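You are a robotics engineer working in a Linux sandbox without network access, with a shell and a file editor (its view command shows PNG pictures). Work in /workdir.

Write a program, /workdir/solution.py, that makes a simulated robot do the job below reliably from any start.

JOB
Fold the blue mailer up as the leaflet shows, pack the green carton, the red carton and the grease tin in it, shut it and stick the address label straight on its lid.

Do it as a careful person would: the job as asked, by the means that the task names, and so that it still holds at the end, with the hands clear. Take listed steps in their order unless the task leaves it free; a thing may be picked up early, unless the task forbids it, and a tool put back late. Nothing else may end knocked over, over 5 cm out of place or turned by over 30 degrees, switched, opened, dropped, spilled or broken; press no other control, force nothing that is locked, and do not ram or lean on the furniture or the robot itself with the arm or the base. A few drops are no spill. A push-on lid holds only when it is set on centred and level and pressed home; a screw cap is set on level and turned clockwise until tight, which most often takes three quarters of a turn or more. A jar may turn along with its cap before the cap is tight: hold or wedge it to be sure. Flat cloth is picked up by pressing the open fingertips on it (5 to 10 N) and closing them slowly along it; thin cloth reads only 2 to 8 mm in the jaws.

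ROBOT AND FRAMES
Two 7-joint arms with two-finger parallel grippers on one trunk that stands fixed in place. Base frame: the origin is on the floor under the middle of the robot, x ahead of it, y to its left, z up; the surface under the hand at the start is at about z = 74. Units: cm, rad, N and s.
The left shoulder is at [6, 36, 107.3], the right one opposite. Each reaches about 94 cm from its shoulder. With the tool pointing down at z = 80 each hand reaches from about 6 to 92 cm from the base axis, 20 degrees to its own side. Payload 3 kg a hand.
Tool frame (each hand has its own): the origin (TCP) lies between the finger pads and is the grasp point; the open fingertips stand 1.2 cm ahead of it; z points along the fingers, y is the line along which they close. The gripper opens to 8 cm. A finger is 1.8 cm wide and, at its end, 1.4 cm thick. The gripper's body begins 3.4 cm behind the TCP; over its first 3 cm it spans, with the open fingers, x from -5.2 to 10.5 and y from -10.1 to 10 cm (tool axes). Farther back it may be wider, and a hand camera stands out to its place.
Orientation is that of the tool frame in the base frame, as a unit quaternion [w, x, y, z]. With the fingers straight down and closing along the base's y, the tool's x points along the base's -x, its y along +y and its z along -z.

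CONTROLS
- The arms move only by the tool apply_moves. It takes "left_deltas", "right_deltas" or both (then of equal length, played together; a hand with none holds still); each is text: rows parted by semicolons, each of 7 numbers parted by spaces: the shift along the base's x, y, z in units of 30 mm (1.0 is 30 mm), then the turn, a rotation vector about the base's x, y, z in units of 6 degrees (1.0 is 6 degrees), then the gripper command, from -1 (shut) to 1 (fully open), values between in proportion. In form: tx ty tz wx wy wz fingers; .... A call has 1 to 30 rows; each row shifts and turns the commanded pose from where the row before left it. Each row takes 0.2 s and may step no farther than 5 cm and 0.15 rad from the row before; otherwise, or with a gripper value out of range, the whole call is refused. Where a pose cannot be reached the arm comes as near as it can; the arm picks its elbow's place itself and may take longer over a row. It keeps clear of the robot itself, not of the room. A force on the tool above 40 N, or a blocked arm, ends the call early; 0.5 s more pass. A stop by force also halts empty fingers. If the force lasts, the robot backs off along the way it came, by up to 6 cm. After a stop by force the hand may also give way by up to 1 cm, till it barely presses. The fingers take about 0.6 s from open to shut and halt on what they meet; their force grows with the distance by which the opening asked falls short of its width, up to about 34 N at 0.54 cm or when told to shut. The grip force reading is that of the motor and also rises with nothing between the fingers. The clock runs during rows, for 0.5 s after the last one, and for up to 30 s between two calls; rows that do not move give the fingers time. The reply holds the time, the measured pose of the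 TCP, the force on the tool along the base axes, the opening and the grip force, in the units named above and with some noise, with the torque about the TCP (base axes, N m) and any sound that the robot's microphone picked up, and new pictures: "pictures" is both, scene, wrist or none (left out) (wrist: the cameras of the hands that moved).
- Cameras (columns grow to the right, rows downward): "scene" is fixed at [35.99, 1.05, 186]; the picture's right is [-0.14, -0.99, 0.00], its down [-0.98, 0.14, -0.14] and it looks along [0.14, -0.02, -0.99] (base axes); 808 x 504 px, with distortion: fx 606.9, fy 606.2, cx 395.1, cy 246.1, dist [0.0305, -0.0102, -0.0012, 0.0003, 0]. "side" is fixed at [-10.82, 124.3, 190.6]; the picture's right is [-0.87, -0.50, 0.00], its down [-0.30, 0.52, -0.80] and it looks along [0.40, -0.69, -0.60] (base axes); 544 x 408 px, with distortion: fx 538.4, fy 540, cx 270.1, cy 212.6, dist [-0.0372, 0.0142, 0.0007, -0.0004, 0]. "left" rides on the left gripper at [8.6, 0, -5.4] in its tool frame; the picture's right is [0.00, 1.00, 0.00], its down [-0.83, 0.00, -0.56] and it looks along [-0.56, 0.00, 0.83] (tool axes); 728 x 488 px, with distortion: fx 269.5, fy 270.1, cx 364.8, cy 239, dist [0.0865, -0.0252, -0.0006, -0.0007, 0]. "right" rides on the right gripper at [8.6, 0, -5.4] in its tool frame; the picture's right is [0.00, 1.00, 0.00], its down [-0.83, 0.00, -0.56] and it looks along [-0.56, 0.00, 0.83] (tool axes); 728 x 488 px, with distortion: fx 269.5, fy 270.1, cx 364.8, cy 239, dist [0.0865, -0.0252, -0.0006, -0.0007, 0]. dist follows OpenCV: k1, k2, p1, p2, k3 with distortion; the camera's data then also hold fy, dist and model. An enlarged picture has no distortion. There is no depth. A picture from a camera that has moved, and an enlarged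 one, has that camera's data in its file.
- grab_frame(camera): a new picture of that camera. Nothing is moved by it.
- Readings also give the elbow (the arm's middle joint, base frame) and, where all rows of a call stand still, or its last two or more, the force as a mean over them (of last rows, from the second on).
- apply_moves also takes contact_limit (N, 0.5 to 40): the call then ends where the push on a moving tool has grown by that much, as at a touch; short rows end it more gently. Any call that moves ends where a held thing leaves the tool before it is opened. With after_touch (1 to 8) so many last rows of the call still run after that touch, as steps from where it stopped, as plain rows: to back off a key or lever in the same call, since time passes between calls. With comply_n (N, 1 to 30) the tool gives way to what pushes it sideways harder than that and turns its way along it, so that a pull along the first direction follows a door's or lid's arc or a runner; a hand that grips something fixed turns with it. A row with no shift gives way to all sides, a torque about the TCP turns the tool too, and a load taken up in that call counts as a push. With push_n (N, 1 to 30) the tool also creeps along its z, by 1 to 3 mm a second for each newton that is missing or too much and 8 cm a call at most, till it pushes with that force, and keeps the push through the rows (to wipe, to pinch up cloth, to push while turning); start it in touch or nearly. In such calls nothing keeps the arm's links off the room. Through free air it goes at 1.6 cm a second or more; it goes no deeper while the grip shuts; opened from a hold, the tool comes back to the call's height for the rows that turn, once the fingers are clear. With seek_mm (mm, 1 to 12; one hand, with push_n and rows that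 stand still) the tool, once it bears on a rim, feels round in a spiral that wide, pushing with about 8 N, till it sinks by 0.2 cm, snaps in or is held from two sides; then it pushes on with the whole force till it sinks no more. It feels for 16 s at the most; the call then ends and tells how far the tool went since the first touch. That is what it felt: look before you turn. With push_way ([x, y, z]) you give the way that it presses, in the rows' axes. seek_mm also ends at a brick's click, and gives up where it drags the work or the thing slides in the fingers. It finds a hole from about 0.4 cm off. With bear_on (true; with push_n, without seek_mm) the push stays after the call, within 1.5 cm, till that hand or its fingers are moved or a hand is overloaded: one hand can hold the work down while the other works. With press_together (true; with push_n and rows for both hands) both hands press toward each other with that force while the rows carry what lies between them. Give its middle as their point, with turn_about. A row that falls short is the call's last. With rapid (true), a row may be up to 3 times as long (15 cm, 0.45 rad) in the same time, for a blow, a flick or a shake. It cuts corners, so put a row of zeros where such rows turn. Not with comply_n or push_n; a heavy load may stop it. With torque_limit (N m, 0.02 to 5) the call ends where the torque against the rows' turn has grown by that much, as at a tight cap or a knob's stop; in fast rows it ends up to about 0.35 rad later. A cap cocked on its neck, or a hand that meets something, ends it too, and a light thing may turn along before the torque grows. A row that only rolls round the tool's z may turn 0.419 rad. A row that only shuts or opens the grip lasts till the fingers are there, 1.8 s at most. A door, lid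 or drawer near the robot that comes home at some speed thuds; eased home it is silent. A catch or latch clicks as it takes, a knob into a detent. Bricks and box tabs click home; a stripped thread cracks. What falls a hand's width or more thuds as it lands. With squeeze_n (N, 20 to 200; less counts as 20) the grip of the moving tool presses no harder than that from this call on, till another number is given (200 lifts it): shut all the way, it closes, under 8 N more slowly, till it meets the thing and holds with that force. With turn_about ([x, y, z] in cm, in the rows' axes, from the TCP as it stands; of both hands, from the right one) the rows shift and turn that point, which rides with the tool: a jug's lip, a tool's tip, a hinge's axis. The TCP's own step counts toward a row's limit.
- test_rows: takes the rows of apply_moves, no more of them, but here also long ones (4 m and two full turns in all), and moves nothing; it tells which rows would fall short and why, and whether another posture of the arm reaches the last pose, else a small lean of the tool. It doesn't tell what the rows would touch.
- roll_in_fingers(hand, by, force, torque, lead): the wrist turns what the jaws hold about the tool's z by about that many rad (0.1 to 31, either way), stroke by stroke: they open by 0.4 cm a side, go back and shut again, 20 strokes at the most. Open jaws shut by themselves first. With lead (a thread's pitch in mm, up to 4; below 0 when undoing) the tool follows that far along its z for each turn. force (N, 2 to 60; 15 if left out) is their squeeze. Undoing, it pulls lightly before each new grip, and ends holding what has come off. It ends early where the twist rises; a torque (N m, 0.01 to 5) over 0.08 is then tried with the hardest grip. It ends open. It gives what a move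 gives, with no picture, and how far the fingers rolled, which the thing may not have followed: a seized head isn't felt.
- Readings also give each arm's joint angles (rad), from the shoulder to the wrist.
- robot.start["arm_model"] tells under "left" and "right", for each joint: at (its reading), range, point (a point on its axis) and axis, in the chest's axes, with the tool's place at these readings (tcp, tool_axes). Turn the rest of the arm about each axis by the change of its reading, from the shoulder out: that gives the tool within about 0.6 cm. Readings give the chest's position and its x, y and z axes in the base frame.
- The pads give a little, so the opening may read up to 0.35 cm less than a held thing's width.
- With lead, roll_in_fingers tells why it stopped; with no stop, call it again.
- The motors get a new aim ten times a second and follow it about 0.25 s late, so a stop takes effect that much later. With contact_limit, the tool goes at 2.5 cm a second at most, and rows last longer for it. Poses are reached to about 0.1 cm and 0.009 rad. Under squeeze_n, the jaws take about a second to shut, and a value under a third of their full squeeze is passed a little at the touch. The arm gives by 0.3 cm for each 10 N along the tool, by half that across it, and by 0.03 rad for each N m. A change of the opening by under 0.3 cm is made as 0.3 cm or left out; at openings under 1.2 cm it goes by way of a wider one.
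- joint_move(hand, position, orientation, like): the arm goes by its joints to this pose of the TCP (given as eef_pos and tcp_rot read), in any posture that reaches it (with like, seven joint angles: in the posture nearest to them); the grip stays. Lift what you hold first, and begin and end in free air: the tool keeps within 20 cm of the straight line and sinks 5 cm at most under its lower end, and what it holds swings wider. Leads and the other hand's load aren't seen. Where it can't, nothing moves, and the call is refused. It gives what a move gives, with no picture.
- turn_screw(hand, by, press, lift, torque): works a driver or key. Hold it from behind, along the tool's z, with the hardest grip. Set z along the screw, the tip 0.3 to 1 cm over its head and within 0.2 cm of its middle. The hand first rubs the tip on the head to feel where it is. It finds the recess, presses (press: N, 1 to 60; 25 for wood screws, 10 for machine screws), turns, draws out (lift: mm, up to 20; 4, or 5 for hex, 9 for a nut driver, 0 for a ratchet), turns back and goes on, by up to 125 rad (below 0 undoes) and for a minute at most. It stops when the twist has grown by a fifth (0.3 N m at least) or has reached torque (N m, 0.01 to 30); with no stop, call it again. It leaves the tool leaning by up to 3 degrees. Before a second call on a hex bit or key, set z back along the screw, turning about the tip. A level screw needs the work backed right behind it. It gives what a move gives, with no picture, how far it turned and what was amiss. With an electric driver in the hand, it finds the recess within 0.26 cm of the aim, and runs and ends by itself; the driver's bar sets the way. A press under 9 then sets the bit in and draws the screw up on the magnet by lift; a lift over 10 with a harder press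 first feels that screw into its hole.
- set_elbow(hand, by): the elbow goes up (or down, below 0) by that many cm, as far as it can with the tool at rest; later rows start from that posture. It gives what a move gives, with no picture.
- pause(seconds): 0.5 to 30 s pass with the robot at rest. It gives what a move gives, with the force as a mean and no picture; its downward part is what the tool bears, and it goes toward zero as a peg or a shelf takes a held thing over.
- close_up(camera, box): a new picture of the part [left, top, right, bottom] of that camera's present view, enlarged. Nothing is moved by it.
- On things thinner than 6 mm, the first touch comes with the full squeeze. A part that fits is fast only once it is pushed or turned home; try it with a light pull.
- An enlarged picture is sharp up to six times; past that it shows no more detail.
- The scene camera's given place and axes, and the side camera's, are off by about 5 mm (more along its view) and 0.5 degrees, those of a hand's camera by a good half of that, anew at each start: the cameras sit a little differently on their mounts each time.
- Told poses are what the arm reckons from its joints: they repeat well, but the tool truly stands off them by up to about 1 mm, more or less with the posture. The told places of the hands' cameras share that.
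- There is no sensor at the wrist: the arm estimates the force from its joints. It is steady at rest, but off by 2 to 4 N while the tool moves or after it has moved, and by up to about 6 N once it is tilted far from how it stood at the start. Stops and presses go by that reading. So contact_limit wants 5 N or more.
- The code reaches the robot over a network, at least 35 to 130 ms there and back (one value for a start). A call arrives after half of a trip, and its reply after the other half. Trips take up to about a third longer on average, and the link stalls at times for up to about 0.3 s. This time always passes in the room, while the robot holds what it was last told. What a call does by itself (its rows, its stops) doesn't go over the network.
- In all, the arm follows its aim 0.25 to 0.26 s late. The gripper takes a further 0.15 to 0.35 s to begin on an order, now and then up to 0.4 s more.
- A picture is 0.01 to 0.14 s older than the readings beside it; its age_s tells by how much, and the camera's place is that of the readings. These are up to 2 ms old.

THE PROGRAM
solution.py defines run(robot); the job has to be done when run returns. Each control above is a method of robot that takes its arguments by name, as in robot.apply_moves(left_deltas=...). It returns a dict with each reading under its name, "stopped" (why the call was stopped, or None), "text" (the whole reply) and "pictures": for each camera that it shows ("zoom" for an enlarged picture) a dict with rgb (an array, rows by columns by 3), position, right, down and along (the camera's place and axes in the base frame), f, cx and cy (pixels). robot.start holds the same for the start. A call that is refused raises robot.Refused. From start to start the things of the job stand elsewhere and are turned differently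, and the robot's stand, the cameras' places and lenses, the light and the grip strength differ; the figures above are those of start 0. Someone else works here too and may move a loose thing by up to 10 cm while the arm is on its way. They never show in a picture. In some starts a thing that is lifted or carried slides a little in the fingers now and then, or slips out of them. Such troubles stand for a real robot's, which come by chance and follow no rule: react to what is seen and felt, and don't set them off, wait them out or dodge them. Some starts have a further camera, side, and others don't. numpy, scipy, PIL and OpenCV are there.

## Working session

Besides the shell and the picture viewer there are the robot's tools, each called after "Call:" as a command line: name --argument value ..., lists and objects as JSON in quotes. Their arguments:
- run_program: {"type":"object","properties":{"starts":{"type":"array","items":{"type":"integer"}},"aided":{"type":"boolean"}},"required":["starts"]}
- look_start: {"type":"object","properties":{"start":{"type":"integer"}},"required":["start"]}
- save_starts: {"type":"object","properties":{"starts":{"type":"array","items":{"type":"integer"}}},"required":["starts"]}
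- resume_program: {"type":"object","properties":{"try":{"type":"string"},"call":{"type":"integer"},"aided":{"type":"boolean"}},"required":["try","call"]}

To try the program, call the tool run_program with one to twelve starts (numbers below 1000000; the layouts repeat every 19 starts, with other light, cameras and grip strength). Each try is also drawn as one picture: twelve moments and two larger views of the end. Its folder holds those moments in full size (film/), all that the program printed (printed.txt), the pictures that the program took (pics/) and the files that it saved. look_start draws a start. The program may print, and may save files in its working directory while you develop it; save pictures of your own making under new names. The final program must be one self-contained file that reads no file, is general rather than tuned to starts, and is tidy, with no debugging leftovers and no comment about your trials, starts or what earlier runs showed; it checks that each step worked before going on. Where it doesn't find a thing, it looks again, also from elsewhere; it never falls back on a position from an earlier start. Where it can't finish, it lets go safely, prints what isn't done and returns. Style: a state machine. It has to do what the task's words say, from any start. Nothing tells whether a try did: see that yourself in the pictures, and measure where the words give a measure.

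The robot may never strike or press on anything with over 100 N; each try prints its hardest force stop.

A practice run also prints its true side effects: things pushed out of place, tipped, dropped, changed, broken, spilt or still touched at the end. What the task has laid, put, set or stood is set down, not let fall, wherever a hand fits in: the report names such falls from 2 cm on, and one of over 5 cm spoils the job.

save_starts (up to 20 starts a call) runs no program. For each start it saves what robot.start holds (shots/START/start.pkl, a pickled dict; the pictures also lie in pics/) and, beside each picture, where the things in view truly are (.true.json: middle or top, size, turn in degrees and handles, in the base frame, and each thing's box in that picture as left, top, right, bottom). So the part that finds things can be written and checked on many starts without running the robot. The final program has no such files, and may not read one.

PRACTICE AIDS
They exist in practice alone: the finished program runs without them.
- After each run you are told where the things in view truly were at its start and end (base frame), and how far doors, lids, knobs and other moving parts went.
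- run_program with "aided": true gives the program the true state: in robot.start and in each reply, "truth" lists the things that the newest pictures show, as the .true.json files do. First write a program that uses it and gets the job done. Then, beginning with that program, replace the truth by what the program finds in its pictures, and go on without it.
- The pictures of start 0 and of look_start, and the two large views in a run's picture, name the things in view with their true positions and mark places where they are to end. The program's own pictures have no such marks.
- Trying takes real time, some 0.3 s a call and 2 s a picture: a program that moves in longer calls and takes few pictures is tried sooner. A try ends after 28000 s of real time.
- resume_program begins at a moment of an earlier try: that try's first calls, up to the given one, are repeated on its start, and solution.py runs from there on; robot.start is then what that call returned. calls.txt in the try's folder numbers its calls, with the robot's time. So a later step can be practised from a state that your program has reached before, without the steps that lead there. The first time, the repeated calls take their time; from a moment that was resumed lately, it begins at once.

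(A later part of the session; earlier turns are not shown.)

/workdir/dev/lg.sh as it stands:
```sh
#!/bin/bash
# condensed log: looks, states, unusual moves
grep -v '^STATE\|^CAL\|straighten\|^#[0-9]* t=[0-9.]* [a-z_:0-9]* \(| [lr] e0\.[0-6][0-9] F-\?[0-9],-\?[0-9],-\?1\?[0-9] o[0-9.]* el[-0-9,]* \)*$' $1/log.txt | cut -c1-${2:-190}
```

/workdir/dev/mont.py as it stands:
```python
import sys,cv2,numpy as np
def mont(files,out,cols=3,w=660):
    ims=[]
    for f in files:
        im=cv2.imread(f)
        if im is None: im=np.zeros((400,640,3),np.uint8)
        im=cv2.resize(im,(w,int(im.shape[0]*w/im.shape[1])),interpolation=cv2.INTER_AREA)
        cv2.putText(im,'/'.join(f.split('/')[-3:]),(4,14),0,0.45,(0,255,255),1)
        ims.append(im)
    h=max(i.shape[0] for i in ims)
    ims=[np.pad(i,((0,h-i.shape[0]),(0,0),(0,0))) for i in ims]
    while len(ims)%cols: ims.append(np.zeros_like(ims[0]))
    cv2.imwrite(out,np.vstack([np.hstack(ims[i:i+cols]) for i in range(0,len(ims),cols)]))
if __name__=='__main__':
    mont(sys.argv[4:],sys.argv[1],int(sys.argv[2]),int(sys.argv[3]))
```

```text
take_label: the label is not in the right hand
take_label: the label is not in the right hand
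take_label: the label is not in the right hand
take_label: the label is not where it was
take_label: the label is not where it was
take_label: the label is not where it was
take_label: the label is not where it was
take_label: the label is not where it was
take_label: the label is not where it was
take_label: the label is not where it was
take_label: the label is not where it was
take_label: the label is not where it was
take_label: the label is not where it was
take_label: the label is not where it was
take_label: the label is not where it was
Not done: stick the label

start 56: the program ran to its end; ended at 787 s after 420 calls; force stops 0; side effects: none; picture: runs/120_start56/film.png
truly, at the start (base frame, cm): blue mailer middle [51.8, -6.1, 74.1], turned -64.0 degrees; green carton middle [65.1, 27.5, 75.6], turned -91.0 degrees; blue mailer inside top [52.2, -6.0, 74.3], turned -64.0 degrees; red carton middle [57.3, 27.6, 75.6], turned -91.0 degrees; grease tin middle [49.7, 27.7, 75.6], turned -91.0 degrees; address label middle [58.6, -43.2, 81.5], turned -100.0 degrees; blue mailer right wall top middle [59.2, -21.6, 74.1], turned to 0.0 degrees (shut 90.0, open 0.0); blue mailer right inner wall middle [60.8, -24.9, 74.1], turned to 0.0 degrees (shut 90.0, open 0.0); blue mailer right outer wall middle [57.5, -18.1, 74.1], turned to -0.0 degrees (shut 90.0, open 0.0); order board middle [57.1, 27.6, 74.4], turned -91.0 degrees; blue mailer right front ear middle [48.9, -20.8, 74.1], turned to -0.0 degrees (shut 90.0, open 0.0); blue mailer right back ear middle [65.1, -13.1, 74.1], turned to 0.0 degrees (shut 90.0, open 0.0); blue mailer left lid wing middle [63.2, 11.8, 74.1], turned to 0.0 degrees (shut 90.0, open 0.0); label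 feeder middle [62.8, -44.0, 77.7], turned -100.0 degrees; blue mailer left back ear middle [54.7, 8.6, 74.1], turned to 0.0 degrees (shut 90.0, open 0.0); blue mailer front wall middle [43.6, -10.1, 74.1], turned to 0.0 degrees (shut 90.0, open 0.0)
truly, at the end (base frame, cm): blue mailer middle [57.8, -1.2, 74.1], turned -89.0 degrees; green carton middle [58.3, -4.3, 75.1], turned 1.0 degrees; blue mailer inside top [58.2, -1.2, 74.3], turned -89.0 degrees; red carton middle [58.2, 1.7, 75.1], turned 1.0 degrees; grease tin middle [57.2, -1.4, 76.7], turned 88.0 degrees; address label middle [57.9, -3.3, 81.0], turned -89.0 degrees; label feeder middle [62.8, -44.0, 77.7], turned -100.0 degrees; order board middle [57.1, 27.6, 74.4], turned -91.0 degrees; orange towel middle [74.7, 46.0, 75.9], its own corners [[71.8, 41.2, 74.3], [66.1, 49.6, 74.3], [69.7, 50.9, 78.0], [87.1, 37.6, 74.3]], 36% lying open; blue mailer right wall top middle [57.9, -10.7, 81.1], turned to 83.6 degrees (shut 90.0, open 0.0); blue mailer left wall top middle [57.7, 8.3, 81.1], turned to 80.8 degrees (shut 90.0, open 0.0); blue mailer right outer wall middle [57.9, -11.0, 77.6], turned to 89.6 degrees (shut 90.0, open 0.0); blue mailer right lid wing middle [58.1, -9.8, 78.3], turned to 90.8 degrees (shut 90.0, open 0.0); blue mailer right inner wall middle [57.9, -10.3, 77.7], turned to 95.7 degrees (shut 90.0, open 0.0); blue mailer right front ear middle [54.8, -10.7, 77.5], turned to 89.5 degrees (shut 90.0, open 0.0); blue mailer left outer wall middle [57.7, 8.7, 77.6], turned to 89.7 degrees (shut 90.0, open 0.0)
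truly, parts that move: blue mailer right wall top turns from 90 (shut) to 0 (open) degrees: 0 at the start, 0 to 98.8 on the way, 83.6 at the end; blue mailer right inner wall turns from 90 (shut) to 0 (open) degrees: 0 at the start, 0 to 103.5 on the way, 95.7 at the end; blue mailer right outer wall turns from 90 (shut) to 0 (open) degrees: -0 at the start, -0 to 90.4 on the way, 89.6 at the end; blue mailer right front ear turns from 90 (shut) to 0 (open) degrees: -0 at the start, -26.2 to 133.2 on the way, 89.5 at the end; blue mailer right back ear turns from 90 (shut) to 0 (open) degrees: 0 at the start, -1.2 to 144.3 on the way, 89.5 at the end; blue mailer left lid wing turns from 90 (shut) to 0 (open) degrees: 0 at the start, 0 to 159.7 on the way, 94.2 at the end; blue mailer left back ear turns from 90 (shut) to 0 (open) degrees: 0 at the start, -2.9 to 140 on the way, 89.5 at the end; blue mailer front wall turns from 90 (shut) to 0 (open) degrees: 0 at the start, 0 to 146 on the way, 89.4 at the end
back_wall: the mailer has slipped out of the left hand
```

```bash
cd /workdir; for s in 42 46; do echo "--- $s"; dev/lg.sh runs/120_start$s 170 | sed -n '/== pick/,$p' | head -36; done
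```

```text
--- 42
== pick call 171
      FIND green carton 3 (array([48.93, 30.37, 76.4 ]), np.float64(95.6)) ([48.9, 30.4, 75.6], 96.0, 0)
      FIND green carton 2 (array([48.98, 30.41, 76.34]), np.float64(95.6)) ([48.9, 30.4, 75.6], 96.0, 0)
      FIND green carton 2 (array([49.03, 30.3 , 76.27]), np.float64(95.6)) ([48.9, 30.4, 75.6], 96.0, 0)
== place call 184
REFUSED the green carton has slipped out of the left hand
TROUBLE the green carton has slipped out of the left hand
== recover call 185
      LOOK stand_back:1286<recover:1816 [57.04, -0.13, -90.12] d=0.02 s=0.77 ERR=0.08 lid=0 | 
== place call 195
== pick call 195
      FIND green carton 3 None ([52.5, 12.5, 76.5], 180.0, 90)
      FIND green carton 5 None ([52.5, 12.5, 76.5], 180.0, 90)
TROUBLE the green carton is not seen
== recover call 206
      LOOK stand_back:1286<recover:1816 [57.04, -0.13, -90.16] d=0.01 s=0.76 ERR=0.08 lid=-0 | 
== pick call 211
      FIND green carton 3 None ([52.5, 12.5, 76.5], 180.0, 90)
      FIND green carton 5 None ([52.5, 12.5, 76.5], 180.0, 90)
TROUBLE the green carton is not seen
== recover call 222
      LOOK stand_back:1286<recover:1816 [57.04, -0.13, -90.15] d=0.01 s=0.76 ERR=0.08 lid=-0 | 
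== pick call 227
      FIND green carton 3 None ([52.5, 12.5, 76.5], 180.0, 90)
      FIND green carton 5 None ([52.5, 12.5, 76.5], 180.0, 90)
TROUBLE the green carton is not seen
== recover call 238
      LOOK stand_back:1286<recover:1816 [57.04, -0.13, -90.12] d=0.01 s=0.76 ERR=0.08 lid=0 | 
== pick call 243
      FIND green carton 3 None ([52.5, 12.5, 76.5], 180.0, 90)
      FIND green carton 5 None ([52.5, 12.5, 76.5], 180.0, 90)
TROUBLE the green carton is not seen
== recover call 254
      LOOK stand_back:1286<recover:1816 [57.04, -0.15, -90.15] d=0.02 s=0.76 ERR=0.09 lid=-0 | 
== pick call 259
      FIND green carton 3 None ([52.5, 12.5, 76.5], 180.0, 90)
--- 46
== pick call 173
      FIND green carton 3 (array([58.59, 38.36, 76.43]), np.float64(-177.1)) ([58.7, 38.4, 75.6], -177.0, 0)
      FIND green carton 2 (array([58.68, 38.3 , 76.38]), np.float64(-177.1)) ([58.7, 38.4, 75.6], -177.0, 0)
      FIND green carton 2 (array([58.64, 38.33, 76.44]), np.float64(-177.3)) ([58.7, 38.4, 75.6], -177.0, 0)
== place call 186
      LOOK approach:1293<place:1623 [57.02, -0.01, -90.28] d=0.14 s=0.55 ERR=0.07 | 
      LOOK stand_back:1286<place:1630 [56.96, -0.07, -89.98] d=0.14 s=0.80 ERR=0.12 lid=0 | 
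== pick call 198
      FIND green carton 3 (array([57.63, -2.99, 75.93]), np.float64(-180.6)) ([57.7, -2.9, 75.1], 179.0, 0)
== pick call 201
      FIND red carton 3 None ([58.3, 46.2, 75.6], -177.0, 0)
      FIND red carton 5 None ([58.3, 46.2, 75.6], -177.0, 0)
TROUBLE the red carton is not seen
== recover call 212
      LOOK stand_back:1286<recover:1816 [56.95, -0.06, -89.99] d=0.01 s=0.79 ERR=0.12 lid=1 | 
== pick call 217
      FIND red carton 3 None ([58.3, 46.2, 75.6], -177.0, 0)
      FIND red carton 5 None ([58.3, 46.2, 75.6], -177.0, 0)
TROUBLE the red carton is not seen
== recover call 228
      LOOK stand_back:1286<recover:1816 [56.96, -0.07, -90.02] d=0.01 s=0.81 ERR=0.12 lid=0 | 
== pick call 233
      FIND red carton 3 None ([58.3, 46.2, 75.6], -177.0, 0)
      FIND red carton 5 None ([58.3, 46.2, 75.6], -177.0, 0)
TROUBLE the red carton is not seen
== recover call 244
      LOOK stand_back:1286<recover:1816 [56.96, -0.06, -89.96] d=0.02 s=0.80 ERR=0.12 lid=0 | 
== pick call 249
      FIND red carton 3 None ([58.3, 46.2, 75.6], -177.0, 0)
      FIND red carton 5 None ([58.3, 46.2, 75.6], -177.0, 0)
TROUBLE the red carton is not seen
== recover call 260
      LOOK stand_back:1286<recover:1816 [56.96, -0.06, -90.02] d=0.02 s=0.80 ERR=0.11 lid=0 | 
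== pick call 265
      FIND red carton 3 None ([58.3, 46.2, 75.6], -177.0, 0)
      FIND red carton 5 None ([58.3, 46.2, 75.6], -177.0, 0)
```

```bash
cd /workdir; cat dev/f/34_eyes.py
```

```text
# ---------------------------------------------------------------- finding the things

FLAT = dict.fromkeys(PANELS, 0.0)
OVERHEAD = rise(1e4)
TABLE_GRID = grid(10, 106, -62, 66, TABLE, 0.5)
MOUNT_SPREAD = (0.5, 0.5, 0.8, 0.5, 0.5, 0.5) + (0.25, 0.25, 0.4, 0.3, 0.3, 0.3) * 2
LOOKOUT = {'left': [Pose(vec(66, 20, 102), tool(0), None)], 'right': [Pose(vec(66, -20, 102), tool(0), None)]}
LABEL_OUT = 3.6                                 # from the TCP to the middle of a label that is held as planned
SPRUNG_TOGETHER = {'floor': 'back', 'left top': 'left inner', 'right top': 'right inner'}


Pinched = namedtuple('Pinched', 'lean aside out droop')     # a held label: its turn, its middle's offset, its bend


def around(point, radius, cell=CELL):
    x, y, z = point
    return grid(x - radius, x + radius, y - radius, y + radius, z, cell)


def merged(views, colour, points):
    """The most of the colour that any of the views has at each point."""
    return np.nan_to_num(np.fmax.reduce([view.plan(colour, points) for view in views]))


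def shadow(frame, folds, eye):
    """The mailer's outlines as they fall on the table when seen from the eye."""
    return [eye[:2] + (rim - eye)[:, :2] * (TABLE - eye[2]) / (rim - eye)[:, 2:]
            for rim in MAILER.outlines(mailer_placing(frame, folds), eye)]


def search_mailer(evidence, points, near, folds, eye):
    def outlines_at(yaw):
        return [rim - (near.x, near.y) for rim in shadow(Frame(near.x, near.y, yaw), folds, eye)]

    return Frame(*search(evidence, points, outlines_at, near.yaw + np.arange(-48, 49, 4), 1.5)[0])


class Sighting(namedtuple('Sighting', 'frame folds fit')):
    def share(self):
        return self.fit.found / max(self.fit.sought, 100)


def fit_mailer(views, frame, folds, free):
    def read(x):
        return Frame(*x[:3]), dict(zip(PANELS, x[3:]))

    spread = [1, 1, 3] + [12 if name in free else 0.01 if name == 'floor' else 2 for name in PANELS]
    result = fit(MAILER, lambda x: mailer_placing(*read(x)), [frame.x, frame.y, frame.yaw, *map(folds.get, PANELS)],
                 spread, views, (1.2, 0.7, 0.4, 0.25, 0.2))
    frame, fitted = read(result.x)
    return Sighting(frame, dict(folds, **{name: fitted[name] for name in free}), result)


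def scan_folds(views, frame, folds, free):
    """Tries each free fold through its range, for the angles at which the mailer best covers the blue."""
    for name in free:
        names = name, SPRUNG_TOGETHER.get(name, name)
        trials = [folds] + [dict(folds, **dict.fromkeys(names, angle)) for angle in np.arange(0.0, 101, 10)]
        folds = max(trials, key=lambda trial: cover(MAILER, mailer_placing(frame, trial), views))
    return folds


def sight_mailer(views, frame, guesses, free):
    """Starts from each guess at the folds, and tries other places and folds while these fit better."""
    def best_of(starts, *known):
        sightings = [*known] + [fit_mailer(views, *start, free) for start in starts]
        return max(sightings, key=lambda sighting: sighting.fit.merit() + 4 * (sighting is sightings[0]))

    best = best_of((frame, folds) for folds in guesses)
    points = around(frame.origin, 48, 0.5)
    evidence = np.nan_to_num(views[0].plan(BLUE, points), nan=0.4)
    for _ in range(4):
        starts = [(search_mailer(evidence, points, best.frame, folds, views[0].position), folds) for folds in guesses]
        starts = [start for start in starts if start[0].offset_from(best.frame) > 1.2]
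        scanned = scan_folds(views, best.frame, best.folds, free)
        if best.frame.offset_from(frame) > 1 or any(abs(scanned[name] - best.folds[name]) > 8 for name in free):
            starts.append((best.frame, scanned))
        before, best = best, best_of(starts, best)
        if best is before:
            break
    return best


def table_edge(views):
    """The x at which the wood begins."""
    points = grid(12, 56, -36, 36, TABLE, 0.2)
    wood = np.array([view.plan(WOOD, points) for view in views])
    steps = np.nansum(wood[..., 4:] - wood[..., :-4], axis=(0, 1))
    return points[0, 2 + steps.argmax(), 0]


def rear_and_board(views, mailer, edge):
    """The x of the leaflet's foot and the order board's frame, from where no view has bare wood."""
    x, y = TABLE_GRID[..., 0], TABLE_GRID[..., 1]
    blank = silhouette([(rim - TABLE_GRID[0, 0, :2]) / 0.5 for rim in shadow(mailer, FLAT, OVERHEAD)], x.shape)
    taken = np.uint8((merged(views, WOOD, TABLE_GRID) < 0.5) & (blank == 0) & (x > edge))
    taken = cv2.morphologyEx(taken, cv2.MORPH_OPEN, np.ones((5, 5), np.uint8))
    rear = x[(taken > 0) & (x > edge + 35) & (y > -15) & (y < 18)].min(initial=x.max())
    board, score = search(taken * (x < rear), TABLE_GRID, lambda yaw: [turned(BOARD, yaw)], range(0, 180, 4), 1.5)
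    if score < 0.4:
        raise Trouble('the order board is not seen')
    return rear, Frame(*board)


class Eyes:
    """Takes the pictures and finds the things in them."""

    def __init__(self, arms):
        self.arms = arms
        self.cameras = {name: Camera() for name in ('scene',) + HANDS}
        self.overhead = self.table = None

    def view(self, name):
        return View(self.arms.call('grab_frame', camera=name)['pictures'][name], self.cameras[name])

    def close_view(self, point, radius):
        """An enlarged picture from the scene camera round that point."""
        half = vec(1.3, 1) * self.overhead.focal[0] * radius / np.linalg.norm(point - self.overhead.position)
        middle = np.clip(self.overhead.project(point), half, self.overhead.size - half)
        box = np.clip([*(middle - half), *(middle + half)], 0, np.tile(self.overhead.size, 2)).astype(int)
        reply = self.arms.call('close_up', camera='scene', box=box.tolist())
        return View(reply['pictures']['zoom'], self.cameras['scene'])

    def views_of(self, point, radius, hands=HANDS):
        return [self.close_view(point, radius)] + [self.view(hand) for hand in hands]

    def tour(self):
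        """Whole pictures from all cameras with the hands parked, and from the hands at their lookouts."""
        self.arms.park()
        views = [self.view(name) for name in self.cameras]
        self.arms.move(LOOKOUT, **FAST)
        views += [self.view(hand) for hand in HANDS]
        self.arms.park()
        return views

    def survey(self):
        """Finds the flat blank and the bench; the blank also shows how the cameras sit on their mounts."""
        def place(x):
            for camera, mount in zip(self.cameras.values(), x[3:].reshape(-1, 6)):
                camera.mount = mount
            return mailer_placing(Frame(*x[:3]), FLAT)

        views = self.tour()
        self.overhead = views[0]
        for camera in self.cameras.values():
            camera.balance([view for view in views if view.camera is camera])
        rough = search_mailer(merged(views, BLUE, TABLE_GRID), TABLE_GRID, Frame(50, 0, -90), FLAT, OVERHEAD)
        result = fit(MAILER, place, [rough.x, rough.y, rough.yaw] + [0] * len(MOUNT_SPREAD), (5, 5, 10) + MOUNT_SPREAD,
                     views + [self.close_view(rough.to_base((0, 8, 0)), 27)], (2.5, 1.8, 1, 0.5, 0.3, 0.2, 0.2))
        if result.found < max(0.7 * result.sought, 500):
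            raise Trouble('the flat mailer is not seen clearly')
        mailer, edge = Frame(*result.x[:3]), table_edge(views[1:])
        rear, board = rear_and_board(views, mailer, edge)
        self.table = grid(edge - 4, rear, -62, 66, 0, CELL)
        label = LABEL.find(views, self.table + rise(TABLE + FEEDER_TOP))
        if not label:
            raise Trouble('the address label is not seen')
        return mailer, Bench(edge, rear, board, label)

    def find_mailer(self, frame, guesses, free, parked):
        """Its frame and its folds, of which only the free ones are taken from the pictures."""
        flat = min(guesses[-1]['left outer'], guesses[-1]['right outer']) < 45
        middle = frame.to_base((0, 6 if guesses[-1]['back'] < 45 else 2, 5))
        best = sight_mailer(self.views_of(middle, 27 if flat else 18), frame, guesses, free)
        if parked and best.share() < 0.6:
            best = sight_mailer(self.tour(), best.frame, guesses, free)
        if best.share() < (0.5 if parked else 0.3):
            raise Trouble('the mailer is not seen clearly')
        return best.frame, best.folds

    def find(self, shape, near, hands=HANDS):
        """The thing, if it is seen close to that point."""
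        return shape.find(self.views_of(near, 14, hands), around(near, 16))

    def seek(self, shape, near):
        """Looks for the thing close to that point, and then over the whole table, also from the lookouts."""
        return self.find(shape, near) or shape.find(self.tour(), self.table + rise(near[2]))

    def find_held_label(self, hand, watcher, planned):
        """How the label lies in that hand, as the other one sees it."""
        def place(x):
            lean, aside, out, droop, sag = x
            R = pose.R @ rot_y(lean)
            return (R @ rot_x(90 - droop))[None], (pose.p + R @ (aside, sag, LABEL_OUT + out))[None]

        pose, views = self.arms.pose(hand), [self.view(watcher)]
        best = max((fit(LABEL, place, (planned.lean + turn, 0, out, planned.droop, 0.3), (12, 1, 1, 4, 0.15), views,
                        (1.2, 0.7, 0.4, 0.25, 0.15)) for out in (0, 1.2) for turn in (0, -18, 18)), key=Fit.merit)
        return Pinched(*best.x[:4]) if LABEL.is_clear(best) else planned
```

```bash
cd /workdir; cat dev/f/30_sight.py dev/f/32_eyes.py
```

```text
# ---------------------------------------------------------------- pictures

CELL = 0.25         # of the plans in which small things are sought


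def ramp(values, low, high):
    return np.clip((values - low) / (high - low), 0, 1)


# For each colour: how much a pixel has of it (1 surely, 0 surely not, between for greys), told from
# its blue tint, its green tint and its lightness; and the channel mix that drops across its edges.
Colour = namedtuple('Colour', 'share mix')
BLUE = Colour(lambda blue, green, light: ramp(blue - 2 * np.maximum(green - 0.2, 0), -0.4, 0.7), (-1, 0, 1))
GREEN = Colour(lambda blue, green, light: ramp(green, 0.05, 0.35) * ramp(blue - 1.2 * green, 0.6, 0.3), (-1, 1, 0))
RED = Colour(lambda blue, green, light: ramp(-green, 0.1, 0.4), (1, -1, 0))
WHITE = Colour(lambda blue, green, light: ramp(light, -0.5, 0.1) * ramp(np.abs(blue), 0.4, 0.2), (0, 0, 1))
WOOD = Colour(lambda blue, green, light: ramp(-blue, 0.15, 0.3) * ramp(np.abs(green), 0.25, 0.15), (1, 0, -1))


class Camera:
    """What is learnt about a camera: its colour cast, and its mount's error (a shift and a turn in its axes)."""

    def __init__(self):
        self.cast, self.mount = 0.0, np.zeros(6)

    def balance(self, views):
        """Sets the cast so that the table's wood gets its usual tint."""
        self.cast = 0.0
        blue = np.concatenate([view.tints()[0][::4, ::4].ravel() for view in views])
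        self.cast = float(np.median(blue[(blue > -0.9) & (blue < -0.2)])) + 0.45


class View:
    """A picture with its camera."""

    def __init__(self, picture, camera):
        self.camera, self.rgb = camera, picture['rgb'].astype(np.float32)
        self.told_position = vec(*picture['position'])
        self.told_axes = np.array([picture['right'], picture['down'], picture['along']], float)
        self.focal = vec(picture['f'], picture.get('fy', picture['f']))
        self.centre = vec(picture['cx'], picture['cy'])
        self.dist = vec(*picture['dist']) if picture.get('dist') is not None else np.zeros(5)
        self.size = vec(*self.rgb.shape[1::-1])
        self.shares = {}

    @property
    def position(self):
        return self.told_position + self.camera.mount[:3] @ self.told_axes

    def project(self, points):
        """Pixels of points in the base frame; far outside the picture for those behind the camera."""
        seen = (np.asarray(points, float) - self.position) @ (rot(self.camera.mount[3:]) @ self.told_axes).T
        flat = seen[..., :2] / np.maximum(seen[..., 2:], 1e-3)
        x, y = flat[..., 0], flat[..., 1]
        k1, k2, p1, p2, k3 = self.dist
        r2 = x * x + y * y
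        gain = 1 + r2 * (k1 + r2 * (k2 + r2 * k3))
        bent = np.stack([x * gain + 2 * p1 * x * y + p2 * (r2 + 2 * x * x),
                         y * gain + p1 * (r2 + 2 * y * y) + 2 * p2 * x * y], -1)
        return np.where(r2[..., None] < 2.9, self.centre + self.focal * bent, -1e4)

    def shows(self, pixels, margin=0):
        return ((pixels >= margin) & (pixels <= self.size - 1 - margin)).all(-1)

    def tints(self):
        red, green, blue = cv2.split(np.log(cv2.GaussianBlur(self.rgb, (0, 0), 0.6) + 8))
        return blue - red - self.camera.cast, green - (red + blue) / 2, green - np.percentile(green[::8, ::8], 60)

    def share(self, colour):
        if colour not in self.shares:
            self.shares[colour] = colour.share(*self.tints()).astype(np.float32)
        return self.shares[colour]

    def plan(self, colour, points):
        """The colour's share at a grid of points; NaN where they are out of the picture."""
        pixels = self.project(points)
        return np.where(self.shows(pixels), sample(self.share(colour), pixels), np.nan)


def sample(image, pixels):
    return cv2.remap(image, pixels.astype(np.float32), None, cv2.INTER_LINEAR, borderMode=cv2.BORDER_REPLICATE)


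def grid(x0, x1, y0, y1, z, cell):
    """Points on a level plane: x grows along the rows, y down the columns."""
    x, y = np.meshgrid(np.arange(x0, x1, cell), np.arange(y0, y1, cell))
    return np.stack([x, y, np.full_like(x, z)], -1)


# ---------------------------------------------------------------- fitting shapes to pictures

def unit(vectors):
    return vectors / np.linalg.norm(vectors, axis=-1, keepdims=True)


class Shape:
    """The flat convex plates of a thing that have one colour, with samples along their edges.

    A placing of it is each plate's turn and shift into the base frame. Plates of no thickness
    show their upper face only. creases gives a plate's parent and a point and a way of their hinge.
    """

    def __init__(self, colour, outlines, thickness=0.0, creases=(), spacing=0.5):
        self.colour, self.thickness = colour, thickness
        self.borders = np.tile(vec(0, 0, -1), (len(outlines), max(map(len, outlines)), 1))
        rows = []
        for index, outline in enumerate(outlines):
            if cv2.contourArea(np.float32(outline), True) < 0:
                outline = outline[::-1]
            for edge, (start, end) in enumerate(zip(outline, np.roll(outline, -1, 0))):
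                way, count = unit(end - start), max(int(np.linalg.norm(end - start) / spacing), 1)
                self.borders[index, edge] = way[1], -way[0], way[0] * start[1] - way[1] * start[0]
                rows += [(*(start + (end - start) * (i + 0.5) / count), *way, index, index, 0) for i in range(count)]
        rows = np.array(rows)
        self.rim = [rows[rows[:, 4] == index, :2] for index in range(len(outlines))]
        if creases:                                             # on a blank, edges between plates are not cut
            beyond = rows[:, :2] + 0.1 * rows[:, [3, 2]] * (1, -1)
            rows = rows[~self.within(beyond[None]).any(0)]
        hinges = [(*(point + along * way), *way, index, parent, side)
                  for index, parent, point, way, half in creases
                  for along in np.arange(0.3 - half, half, spacing) for side in (1, -1)]
        rows = np.vstack([rows] + hinges)
        self.points = np.c_[rows[:, :2], np.full(len(rows), thickness / 2)]
        self.ways = np.c_[rows[:, 2:4], np.zeros(len(rows))]
        self.plate, self.parent, self.side = rows[:, 4:].astype(int).T

    def within(self, spots):
        return (spots @ self.borders[..., :2].transpose(0, 2, 1) + self.borders[:, None, :, 2] <= 0).all(-1)

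    def first_hit(self, placing, eye, points):
        """The plate that the ray to each point meets first, or -1."""
        R, t = placing
        start = (eye - t)[:, None] @ R - rise(self.thickness / 2)
        ways = (points - eye) @ R
        share = -start[..., 2] / (ways[..., 2] + 1e-9)
        hit = self.within(start[..., :2] + share[..., None] * ways[..., :2]) & (share > 0)
        if not self.thickness:
            hit &= start[..., 2] > 0
        return np.where(hit.any(0), np.where(hit, share, np.inf).argmin(0), -1)

    def edges(self, placing, view):
        """The samples at which the colour must end in this view: plate, place on it, pixel, way out, cm a pixel."""
        R, t = (part[self.plate] for part in placing)
        middle, way = np.einsum('nij,nj->ni', R, self.points) + t, np.einsum('nij,nj->ni', R, self.ways)
        toward = view.position - middle
        cell = np.linalg.norm(toward, axis=1) / view.focal[0]
        toward, cut = unit(toward), self.side == 0
        face = np.sign((toward * R[..., 2]).sum(1))
        out = unit(np.cross(way, toward)) * np.where(cut, face, self.side)[:, None]
        points = middle + self.thickness * np.where(cut[:, None], R[..., 2] * face[:, None] / 2, 0.6 * out)
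        margin = (self.thickness * np.where(cut, 0.5, 0.9) + 2 * cell)[:, None]
        outer, inner, shallow, deep = (self.first_hit(placing, view.position, points + shift * out) for shift in (
            margin, -margin, -0.9 * self.thickness, -margin - 3 * cell[:, None]))
        in_sight = ((inner == self.plate) | (inner == self.parent)) & (cut | ((shallow == inner) & (deep == inner)))
        bare_core = cut & (self.thickness * (np.cross(way, R[..., 2]) * toward).sum(1) > 1.2 * cell)
        pixels = view.project(points)
        used = in_sight & ((outer < 0) | bare_core) & view.shows(pixels, 4)
        along = unit(view.project(points[used] + 0.05 * way[used]) - pixels[used] + 1e-9)
        normals = along[:, ::-1] * (1, -1)
        step = ((view.project(points[used] + 0.05 * out[used]) - pixels[used]) * normals).sum(1)
        return (self.plate[used], np.einsum('nji,nj->ni', R[used], (points - t)[used]), pixels[used],
                normals * np.sign(step)[:, None], 0.05 / np.maximum(np.abs(step), 1e-3))

    def outlines(self, placing, eye):
        """The rims, in the base frame, of the plates that can be seen from there."""
        return [np.c_[rim, np.full(len(rim), self.thickness / 2)] @ R.T + t
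                for rim, R, t in zip(self.rim, *placing) if self.thickness or (eye - t) @ R[:, 2] > 0]


def find_edges(view, colour, pixels, normals, reach):
    """Along each normal, within reach pixels: how far off the colour ends, and how clearly (0 to 1)."""
    step = np.maximum(reach / 16, 1)
    offsets = np.arange(-19, 20) * step[:, None]
    lines = pixels[:, None] + offsets[..., None] * normals[:, None]
    aside = (normals[:, ::-1] * (1, -1))[:, None]
    share, level = (sum(sample(image, lines + shift * aside) for shift in (-2, -1, 0, 1, 2)) / 5
                    for image in (view.share(colour), view.rgb ** 2))
    inside, outside = (share[:, 1:-5] + share[:, 2:-4]) / 2, (share[:, 4:-2] + share[:, 5:-1]) / 2
    distance = np.abs(offsets[:, 3:-3]) / reach[:, None]
    drop = (inside - outside) * (inside > 0.7) * (distance <= 1) * view.shows(lines[:, 3:-3], 2)
    rows, best = np.arange(len(pixels)), (drop * (1 - 0.5 * distance)).argmax(1)
    near = best[:, None] + np.arange(1, 5)
    fall = np.maximum(-np.diff(level @ colour.mix, axis=1)[rows[:, None], near], 0) ** 2 + 1e-6
    return ((fall * (near - 18.5)).sum(1) / fall.sum(1)) * step, ramp(drop[rows, best], 0.2, 0.7)


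class Fit(namedtuple('Fit', 'x found sought clearest')):
    """The fitted values; how many edge samples were found of those sought, and how many in the best view."""

    def merit(self):
        return self.found - 0.25 * self.sought


def fit(shape, place, x, spread, views, reaches):
    """Adjusts the values x, which place turns into a placing, till the shape's edges lie on those in the views."""
    x = prior = vec(*x)
    spread = vec(*spread)
    for reach in reaches:
        placing = place(x)
        seen = [(view, *shape.edges(placing, view)) for view in views]
        seen = [part for part in seen if len(part[1])]
        if not seen:
            return Fit(x, 0, 0, 0)

        def across(values):
            R, t = place(values)
            return np.concatenate([
                (view.project(np.einsum('nij,nj->ni', R[plate], points) + t[plate]) * normals).sum(1)
                for view, plate, points, _, normals, _ in seen])

        gaps, clear = np.hstack([find_edges(view, shape.colour, pixels, normals, np.maximum(reach / cell, 3))
                                 for view, _, _, pixels, normals, cell in seen])
        cell = np.concatenate([part[5] for part in seen])
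        noise = np.hypot(0.4, 0.1 / cell)
        slopes = (np.stack([across(x + 0.01 * step) for step in np.eye(len(x))], 1) - across(x)[:, None]) / 0.01
        change = np.zeros(len(x))
        for scale in (1, 0.6, 0.4, 0.3, 0.3):
            miss = (gaps - slopes @ change) / np.maximum(scale * reach / cell, 1.3 * noise)
            weights = clear / (1 + miss ** 2) ** 2 / (8 * noise ** 2)
            change = np.linalg.solve(slopes.T * weights @ slopes + np.diag(spread ** -2),
                                     slopes.T * weights @ gaps + (prior - x) / spread ** 2)
        x = x + change
    place(x)
    found = (clear > 0.2) & (np.abs(gaps - slopes @ change) < 1.5 * noise)
    by_view = np.split(found, np.cumsum([len(part[1]) for part in seen]))
    return Fit(x, found.sum(), len(found), max(map(np.sum, by_view)))


def silhouette(rims, shape):
    """A mask of the outlines, which are given in pixels."""
    mask = np.zeros(shape, np.uint8)
    for rim in rims:
        cv2.fillPoly(mask, [np.round(rim * 16).astype(np.int32)], 1, shift=4)
    return mask


def search(evidence, points, outlines_at, yaws, ring):
    """The x, y and yaw at which outlines best enclose the evidence at a grid of points, and how well (1 at best)."""
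    cell, best = points[0, 1, 0] - points[0, 0, 0], (-np.inf,)
    for yaw in yaws:
        rims = outlines_at(yaw)
        half = int((np.abs(np.vstack(rims)).max() + ring) / cell) + 2
        inside = silhouette([rim / cell + half for rim in rims], (2 * half + 1,) * 2)
        around = cv2.dilate(inside, np.ones((2 * int(ring / cell) + 1,) * 2, np.uint8)) - inside
        scores = cv2.filter2D(np.float32(evidence), -1, inside / inside.sum() - 1.5 * around / around.sum(),
                              borderType=cv2.BORDER_REPLICATE)
        best = max(best, (scores.max(), *points.reshape(-1, 3)[scores.argmax(), :2], yaw))
    return best[1:], best[0]


def cover(shape, placing, views):
    """How well the shape's silhouette covers its colour in the views, in about square cm."""
    total = 0.0
    for view in views:
        rims = [view.project(rim) for rim in shape.outlines(placing, view.position)]
        share = view.share(shape.colour)
        mask = silhouette([rim for rim in rims if rim.min() > -4e3], share.shape)
        cell = np.linalg.norm(placing[1][0] - view.position) / view.focal[0]
        total += (cv2.mean(share, mask)[0] - 0.6) * cv2.countNonZero(mask) * cell ** 2
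    return total


# ---------------------------------------------------------------- what the things look like

def blank_shape():
    names, creases = list(PANELS), []
    for index, panel in enumerate(PANELS.values()):
        if panel.parent:
            way = np.abs(panel.outward[::-1])
            ends = panel.outline[np.abs((panel.outline - panel.hinge) @ panel.outward) < 0.01] @ way
            creases.append((index, names.index(panel.parent), panel.hinge + way * ends.mean(), way, np.ptp(ends) / 2))
    return Shape(BLUE, [panel.outline for panel in PANELS.values()], CARD, creases)


def mailer_placing(frame, folds):
    R, t = map(np.array, zip(*(placement(name, folds) for name in PANELS)))
    return frame.R @ R, frame.to_base(t)


def rectangle(half_u, v0, v1):
    return np.array([(-half_u, v0), (half_u, v0), (half_u, v1), (-half_u, v1)])


def turned(outline, yaw):
    return outline @ rot_z(yaw)[:2, :2].T


Thing = namedtuple('Thing', 'top yaw')          # the middle of its top, and how it is turned


class Rigid(Shape):
    """A thing that lies level: a coloured patch on its top and, if it has a size, four coloured sides."""

    def __init__(self, colour, patch, size=None):
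        self.patch = patch
        outlines, self.R, self.t = [patch], [np.eye(3)], [np.zeros(3)]
        for turn in (0, 90, 180, 270) if size else ():
            half, away = size[turn // 90 % 2] / 2, size[1 - turn // 90 % 2] / 2
            outlines.append(rectangle(half, -size[2], 0))
            self.R.append(rot_z(turn) @ rot_x(90))
            self.t.append(rot_z(turn) @ vec(0, -away, 0))
        super().__init__(colour, outlines, spacing=0.25)

    def placing(self, values):
        x, y, z, yaw = values
        return rot_z(yaw) @ self.R, self.t @ rot_z(yaw).T + (x, y, z)

    def find(self, views, points):
        """The thing, if the views show it clearly among the points, which lie at about the height of its top."""
        middle, fits = self.patch.mean(0), []
        for view in views:
            evidence = ramp(np.nan_to_num(view.plan(self.colour, points)), 0.55, 0.85)
            evidence = cv2.morphologyEx(evidence, cv2.MORPH_CLOSE, np.ones((3, 3), np.uint8))
            (x, y, yaw), score = search(evidence, points, lambda yaw: [turned(self.patch - middle, yaw)],
                                        range(-180, 0, 10), 0.8)
            if score > 0.3:
                ways = [fit(self, self.placing, (*(vec(x, y) - turned(middle, way)), points[0, 0, 2], way),
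                            (1, 1, 0.7, 8), views, (1, 0.6, 0.35, 0.2, 0.15))
                        for way in (yaw, yaw + 180)[:1 + middle.any()]]
                fits.append(max(ways, key=lambda way: cover(self, self.placing(way.x), views)))
        best = max((result for result in fits if self.is_clear(result)), key=Fit.merit, default=None)
        return best and Thing(best.x[:3], best.x[3])

    def is_clear(self, result):
        return result.clearest > 0.55 * len(self.rim[0])


class Tin:
    """The grease tin, told by a patch with white words that is bluer than the plain grey lid on all its sides."""

    PATCH = [(u0, u0 + width, -0.75, 0.75) for u0, width in ((-1.8, 0.9), (-0.9, 1.8), (0.9, 0.9))]
    BESIDE = [(u0, u0 + 1.5, v0, v0 + 0.8) for u0 in (-1.5, 0) for v0 in (-1.9, 1.1)]
    BEYOND = [(u0, u0 + 0.4, -0.6, 0.6) for u0 in (-2.5, 2.1)]

    def find(self, views, points):
        best, thing = 0.17, None
        for view in views:
            pixels = view.project(points)
            tints = [sample(tint, pixels) for tint in view.tints()]
            for yaw in range(0, 180, 15):
                scores = self.likeness(*tints, yaw) * view.shows(pixels, 4)
                if scores.max() > best:
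                    best, thing = scores.max(), Thing(points.reshape(-1, 3)[scores.argmax()], yaw)
        return thing

    def likeness(self, blue, green, light, yaw):
        def means(image, boxes):
            masks = [ramp(np.max([u0 - u, u - u1, v0 - v, v - v1], 0), CELL / 2, -CELL / 2) for u0, u1, v0, v1 in boxes]
            return np.array([cv2.filter2D(image, -1, mask / mask.sum()) for mask in masks])

        u, v = np.moveaxis(turned(grid(-3, 3 + CELL, -3, 3 + CELL, 0, CELL)[..., :2], -yaw), -1, 0)
        lid, whole = means(blue, self.BESIDE), [(-1.6, 1.6, -1.7, 1.7)]
        contrast = means(blue, self.PATCH).min(0) - np.maximum(lid.max(0), means(blue, self.BEYOND).max(0))
        left, words, right = means(light, self.PATCH)
        faults = (np.ptp(lid, axis=0) - 0.15, -0.15 - lid.min(0), 2 * means(np.abs(green), whole)[0] - 0.2,
                  -0.8 - words, 0.08 + np.maximum(left, right) - words)
        return contrast - np.maximum(faults, 0).sum(0)


MAILER = blank_shape()
CARTON = (8.0, 5.0, 1.45)
GOODS = {'green carton': Rigid(GREEN, rectangle(4, 0, 2.5), CARTON),
         'red carton': Rigid(RED, rectangle(4, 0, 2.5), CARTON),
         'grease tin': Tin()}
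LABEL = Rigid(WHITE, rectangle(3, -4, 4))
BOARD = rectangle(6, -12.5, 12.5)
BOARD_TOP, FEEDER_TOP, GOOD_HEIGHT = 0.8, 7.5, 1.6
```

```bash
cd /workdir; cat dev/looks.py | head -50; grep '"find"' runs/120_start46/looks.jsonl | grep 'red carton", "near' | head -2 | python3 -c "
import sys,json
for l in sys.stdin:
    r=json.loads(l); print(r['pics'],r['near'])"; ls runs/120_start46/pics | grep png | sed -n '95,125p' | tr '\n' ' '; ls dev/k*.py dev/t1[0-9].py; head -30 dev/tinset.py
```

```text
import json,glob,os,re,cv2,numpy as np
def looks(run):
    calls=[l.split() for l in open(run+'/calls.txt')]
    n=[int(c[0]) for c in calls if c[3] in('grab_frame','close_up')]
    files=sorted(f for f in glob.glob(run+'/pics/*.png') if not os.path.basename(f).startswith('000'))
    F=dict(zip(n,files)); out=[]
    for l in open(run+'/looks.jsonl'):
        d=json.loads(l); d['files']=[(F[k] if k else run+'/pics/000_%s.png'%c,c) for k,c,z in d['pics'] if k==0 or k in F]; out.append(d)
    return out
def picture(f):
    p=json.load(open(f[:-4]+'.json')); p['rgb']=cv2.imread(f)[:,:,::-1].copy(); return p
if __name__=='__main__':
    import sys
    for i,d in enumerate(looks(sys.argv[1])):
        if len(sys.argv)<3 or re.search(sys.argv[2],d['where']): print(i,d['kind'],re.sub(r'look:\d+<','',d['where']),*[os.path.basename(f) for f,c in d['files']])
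[[202, 'scene', True], [203, 'left', False], [204, 'right', False]] [57.875, 46.375, 76.39999999999864]
[[206, 'scene', False], [207, 'left', False], [208, 'right', False], [210, 'left', False], [211, 'right', False]] [64.24999999999999, 1.875, 76.4000000001655]
257_scene.png 258_left.png 259_right.png 261_left.png 262_right.png 266_zoom.png 267_left.png 268_right.png 269_zoom.png 270_left.png 271_right.png 273_scene.png 274_left.png 275_right.png 277_left.png 278_right.png 282_zoom.png 283_left.png 284_right.png 285_zoom.png 286_left.png 287_right.png 289_scene.png 290_left.png 291_right.png 293_left.png 294_right.png 298_zoom.png 299_left.png 300_right.png 301_zoom.png dev/k1.py
dev/k2.py
dev/k3.py
dev/k4.py
dev/k5.py
dev/k6.py
dev/k7.py
dev/k8.py
dev/k9.py
dev/kin.py
dev/t10.py
dev/t11.py
dev/t12.py
dev/t13.py
dev/t14.py
dev/t15.py
dev/t16.py
dev/t17.py
dev/t18.py
import sys,pickle; sys.path.insert(0,'/workdir/dev')
from looks import *
def load_code():
    g={}
    for f in ('00_head','10_arms','20_card','30_sight','32_eyes','34_eyes'): exec(open('/workdir/dev/f/%s.py'%f).read(),g)
    return g
def records(name):
    out=[]
    for run in sorted(glob.glob('/workdir/runs/*')):
        if not os.path.exists(run+'/looks.jsonl') or not os.path.exists(run+'/log.txt'): continue
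        cal=[l for l in open(run+'/log.txt') if l.startswith('CAL')]
        if not cal: continue
        cal=cal[0][4:]; i=cal.index('} [')+1; cams=json.loads(cal[:i]); B=json.loads(cal[i:])
        try: L=looks(run)
        except Exception as e: continue
        seen=set()
        for d in L:
            if d['kind']=='find' and d['name']==name and name in d['truth'] and len(d['files'])>1:
                t=d['truth'][name]; f=d['files']
                whole='zoom' not in f[0][0]
                if not whole:
                    k=max(i for i,(x,c) in enumerate(f) if c=='scene'); f=f[k:]
                key=(tuple(t['centre']),len(f),tuple(np.round(json.load(open(f[min(1,len(f)-1)][0][:-4]+'.json'))['position'])))
                if key in seen: continue
                seen.add(key)
                out.append(dict(run=os.path.basename(run),files=f,cams=cams,B=B,t=t,near=d['near'],whole=whole,truth=d['truth']))
    return out
def views_of(g,r):
    cams={}
    for n,c in r['cams'].items():
```

```bash
cd /workdir; python3 dev/looks.py runs/120_start46 pick | sed -n 5,6p; python3 dev/looks.py runs/120_start42 pick | sed -n 4,5p; sed -n 30,60p dev/tinset.py;  f=$(python3 dev/looks.py runs/120_start46 pick | sed -n 5p | tr ' ' '\n' | grep png | head -2 | sed 's|^|runs/120_start46/pics/|'); g=$(python3 dev/looks.py runs/120_start42 pick | sed -n 5p | tr ' ' '\n' | grep png | head -2 | sed 's|^|runs/120_start42/pics/|'); python3 dev/mont.py v/m1.png 2 700 $f $g
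```

```text
26 find pick:1576 236_zoom.png 238_left.png 239_right.png
27 find pick:1576 241_scene.png 242_left.png 243_right.png 245_left.png 246_right.png
24 find pick:1576 226_zoom.png 227_left.png 228_right.png 229_zoom.png 230_left.png 231_right.png
25 find pick:1576 233_scene.png 234_left.png 235_right.png 237_left.png 238_right.png
    for n,c in r['cams'].items():
        cams[n]=g['Camera'](); cams[n].cast=c[0]; cams[n].mount=np.array(c[1:])
    return [g['View'](picture(f),cams[c]) for f,c in r['files']]
if __name__=='__main__':
    for n in ('grease tin','green carton','red carton','address label'):
        R=records(n); print(n,len(R),len({r['run'] for r in R})); pickle.dump(R,open('/workdir/dev/set_%s.pkl'%n.split()[0],'wb'))
    g=load_code(); R=pickle.load(open('/workdir/dev/set_grease.pkl','rb')); tiles=[]
    for r in R[::2]:
        c=np.array(r['t']['centre'])+(0,0,.8); P=g['around']((0,0,0),4,.1)@g['rot_z'](r['t']['yaw']).T+c
        for v in views_of(g,r)[:2]:
            tiles.append(g['sample'](v.rgb,v.project(P))[::-1].astype('uint8'))
    tiles=tiles[:160]; tiles+=[tiles[0]*0]*(-len(tiles)%20)
    cv2.imwrite('/workdir/v/m1.png',np.vstack([np.hstack(tiles[i:i+20]) for i in range(0,len(tiles),20)])[:,:,::-1])
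```

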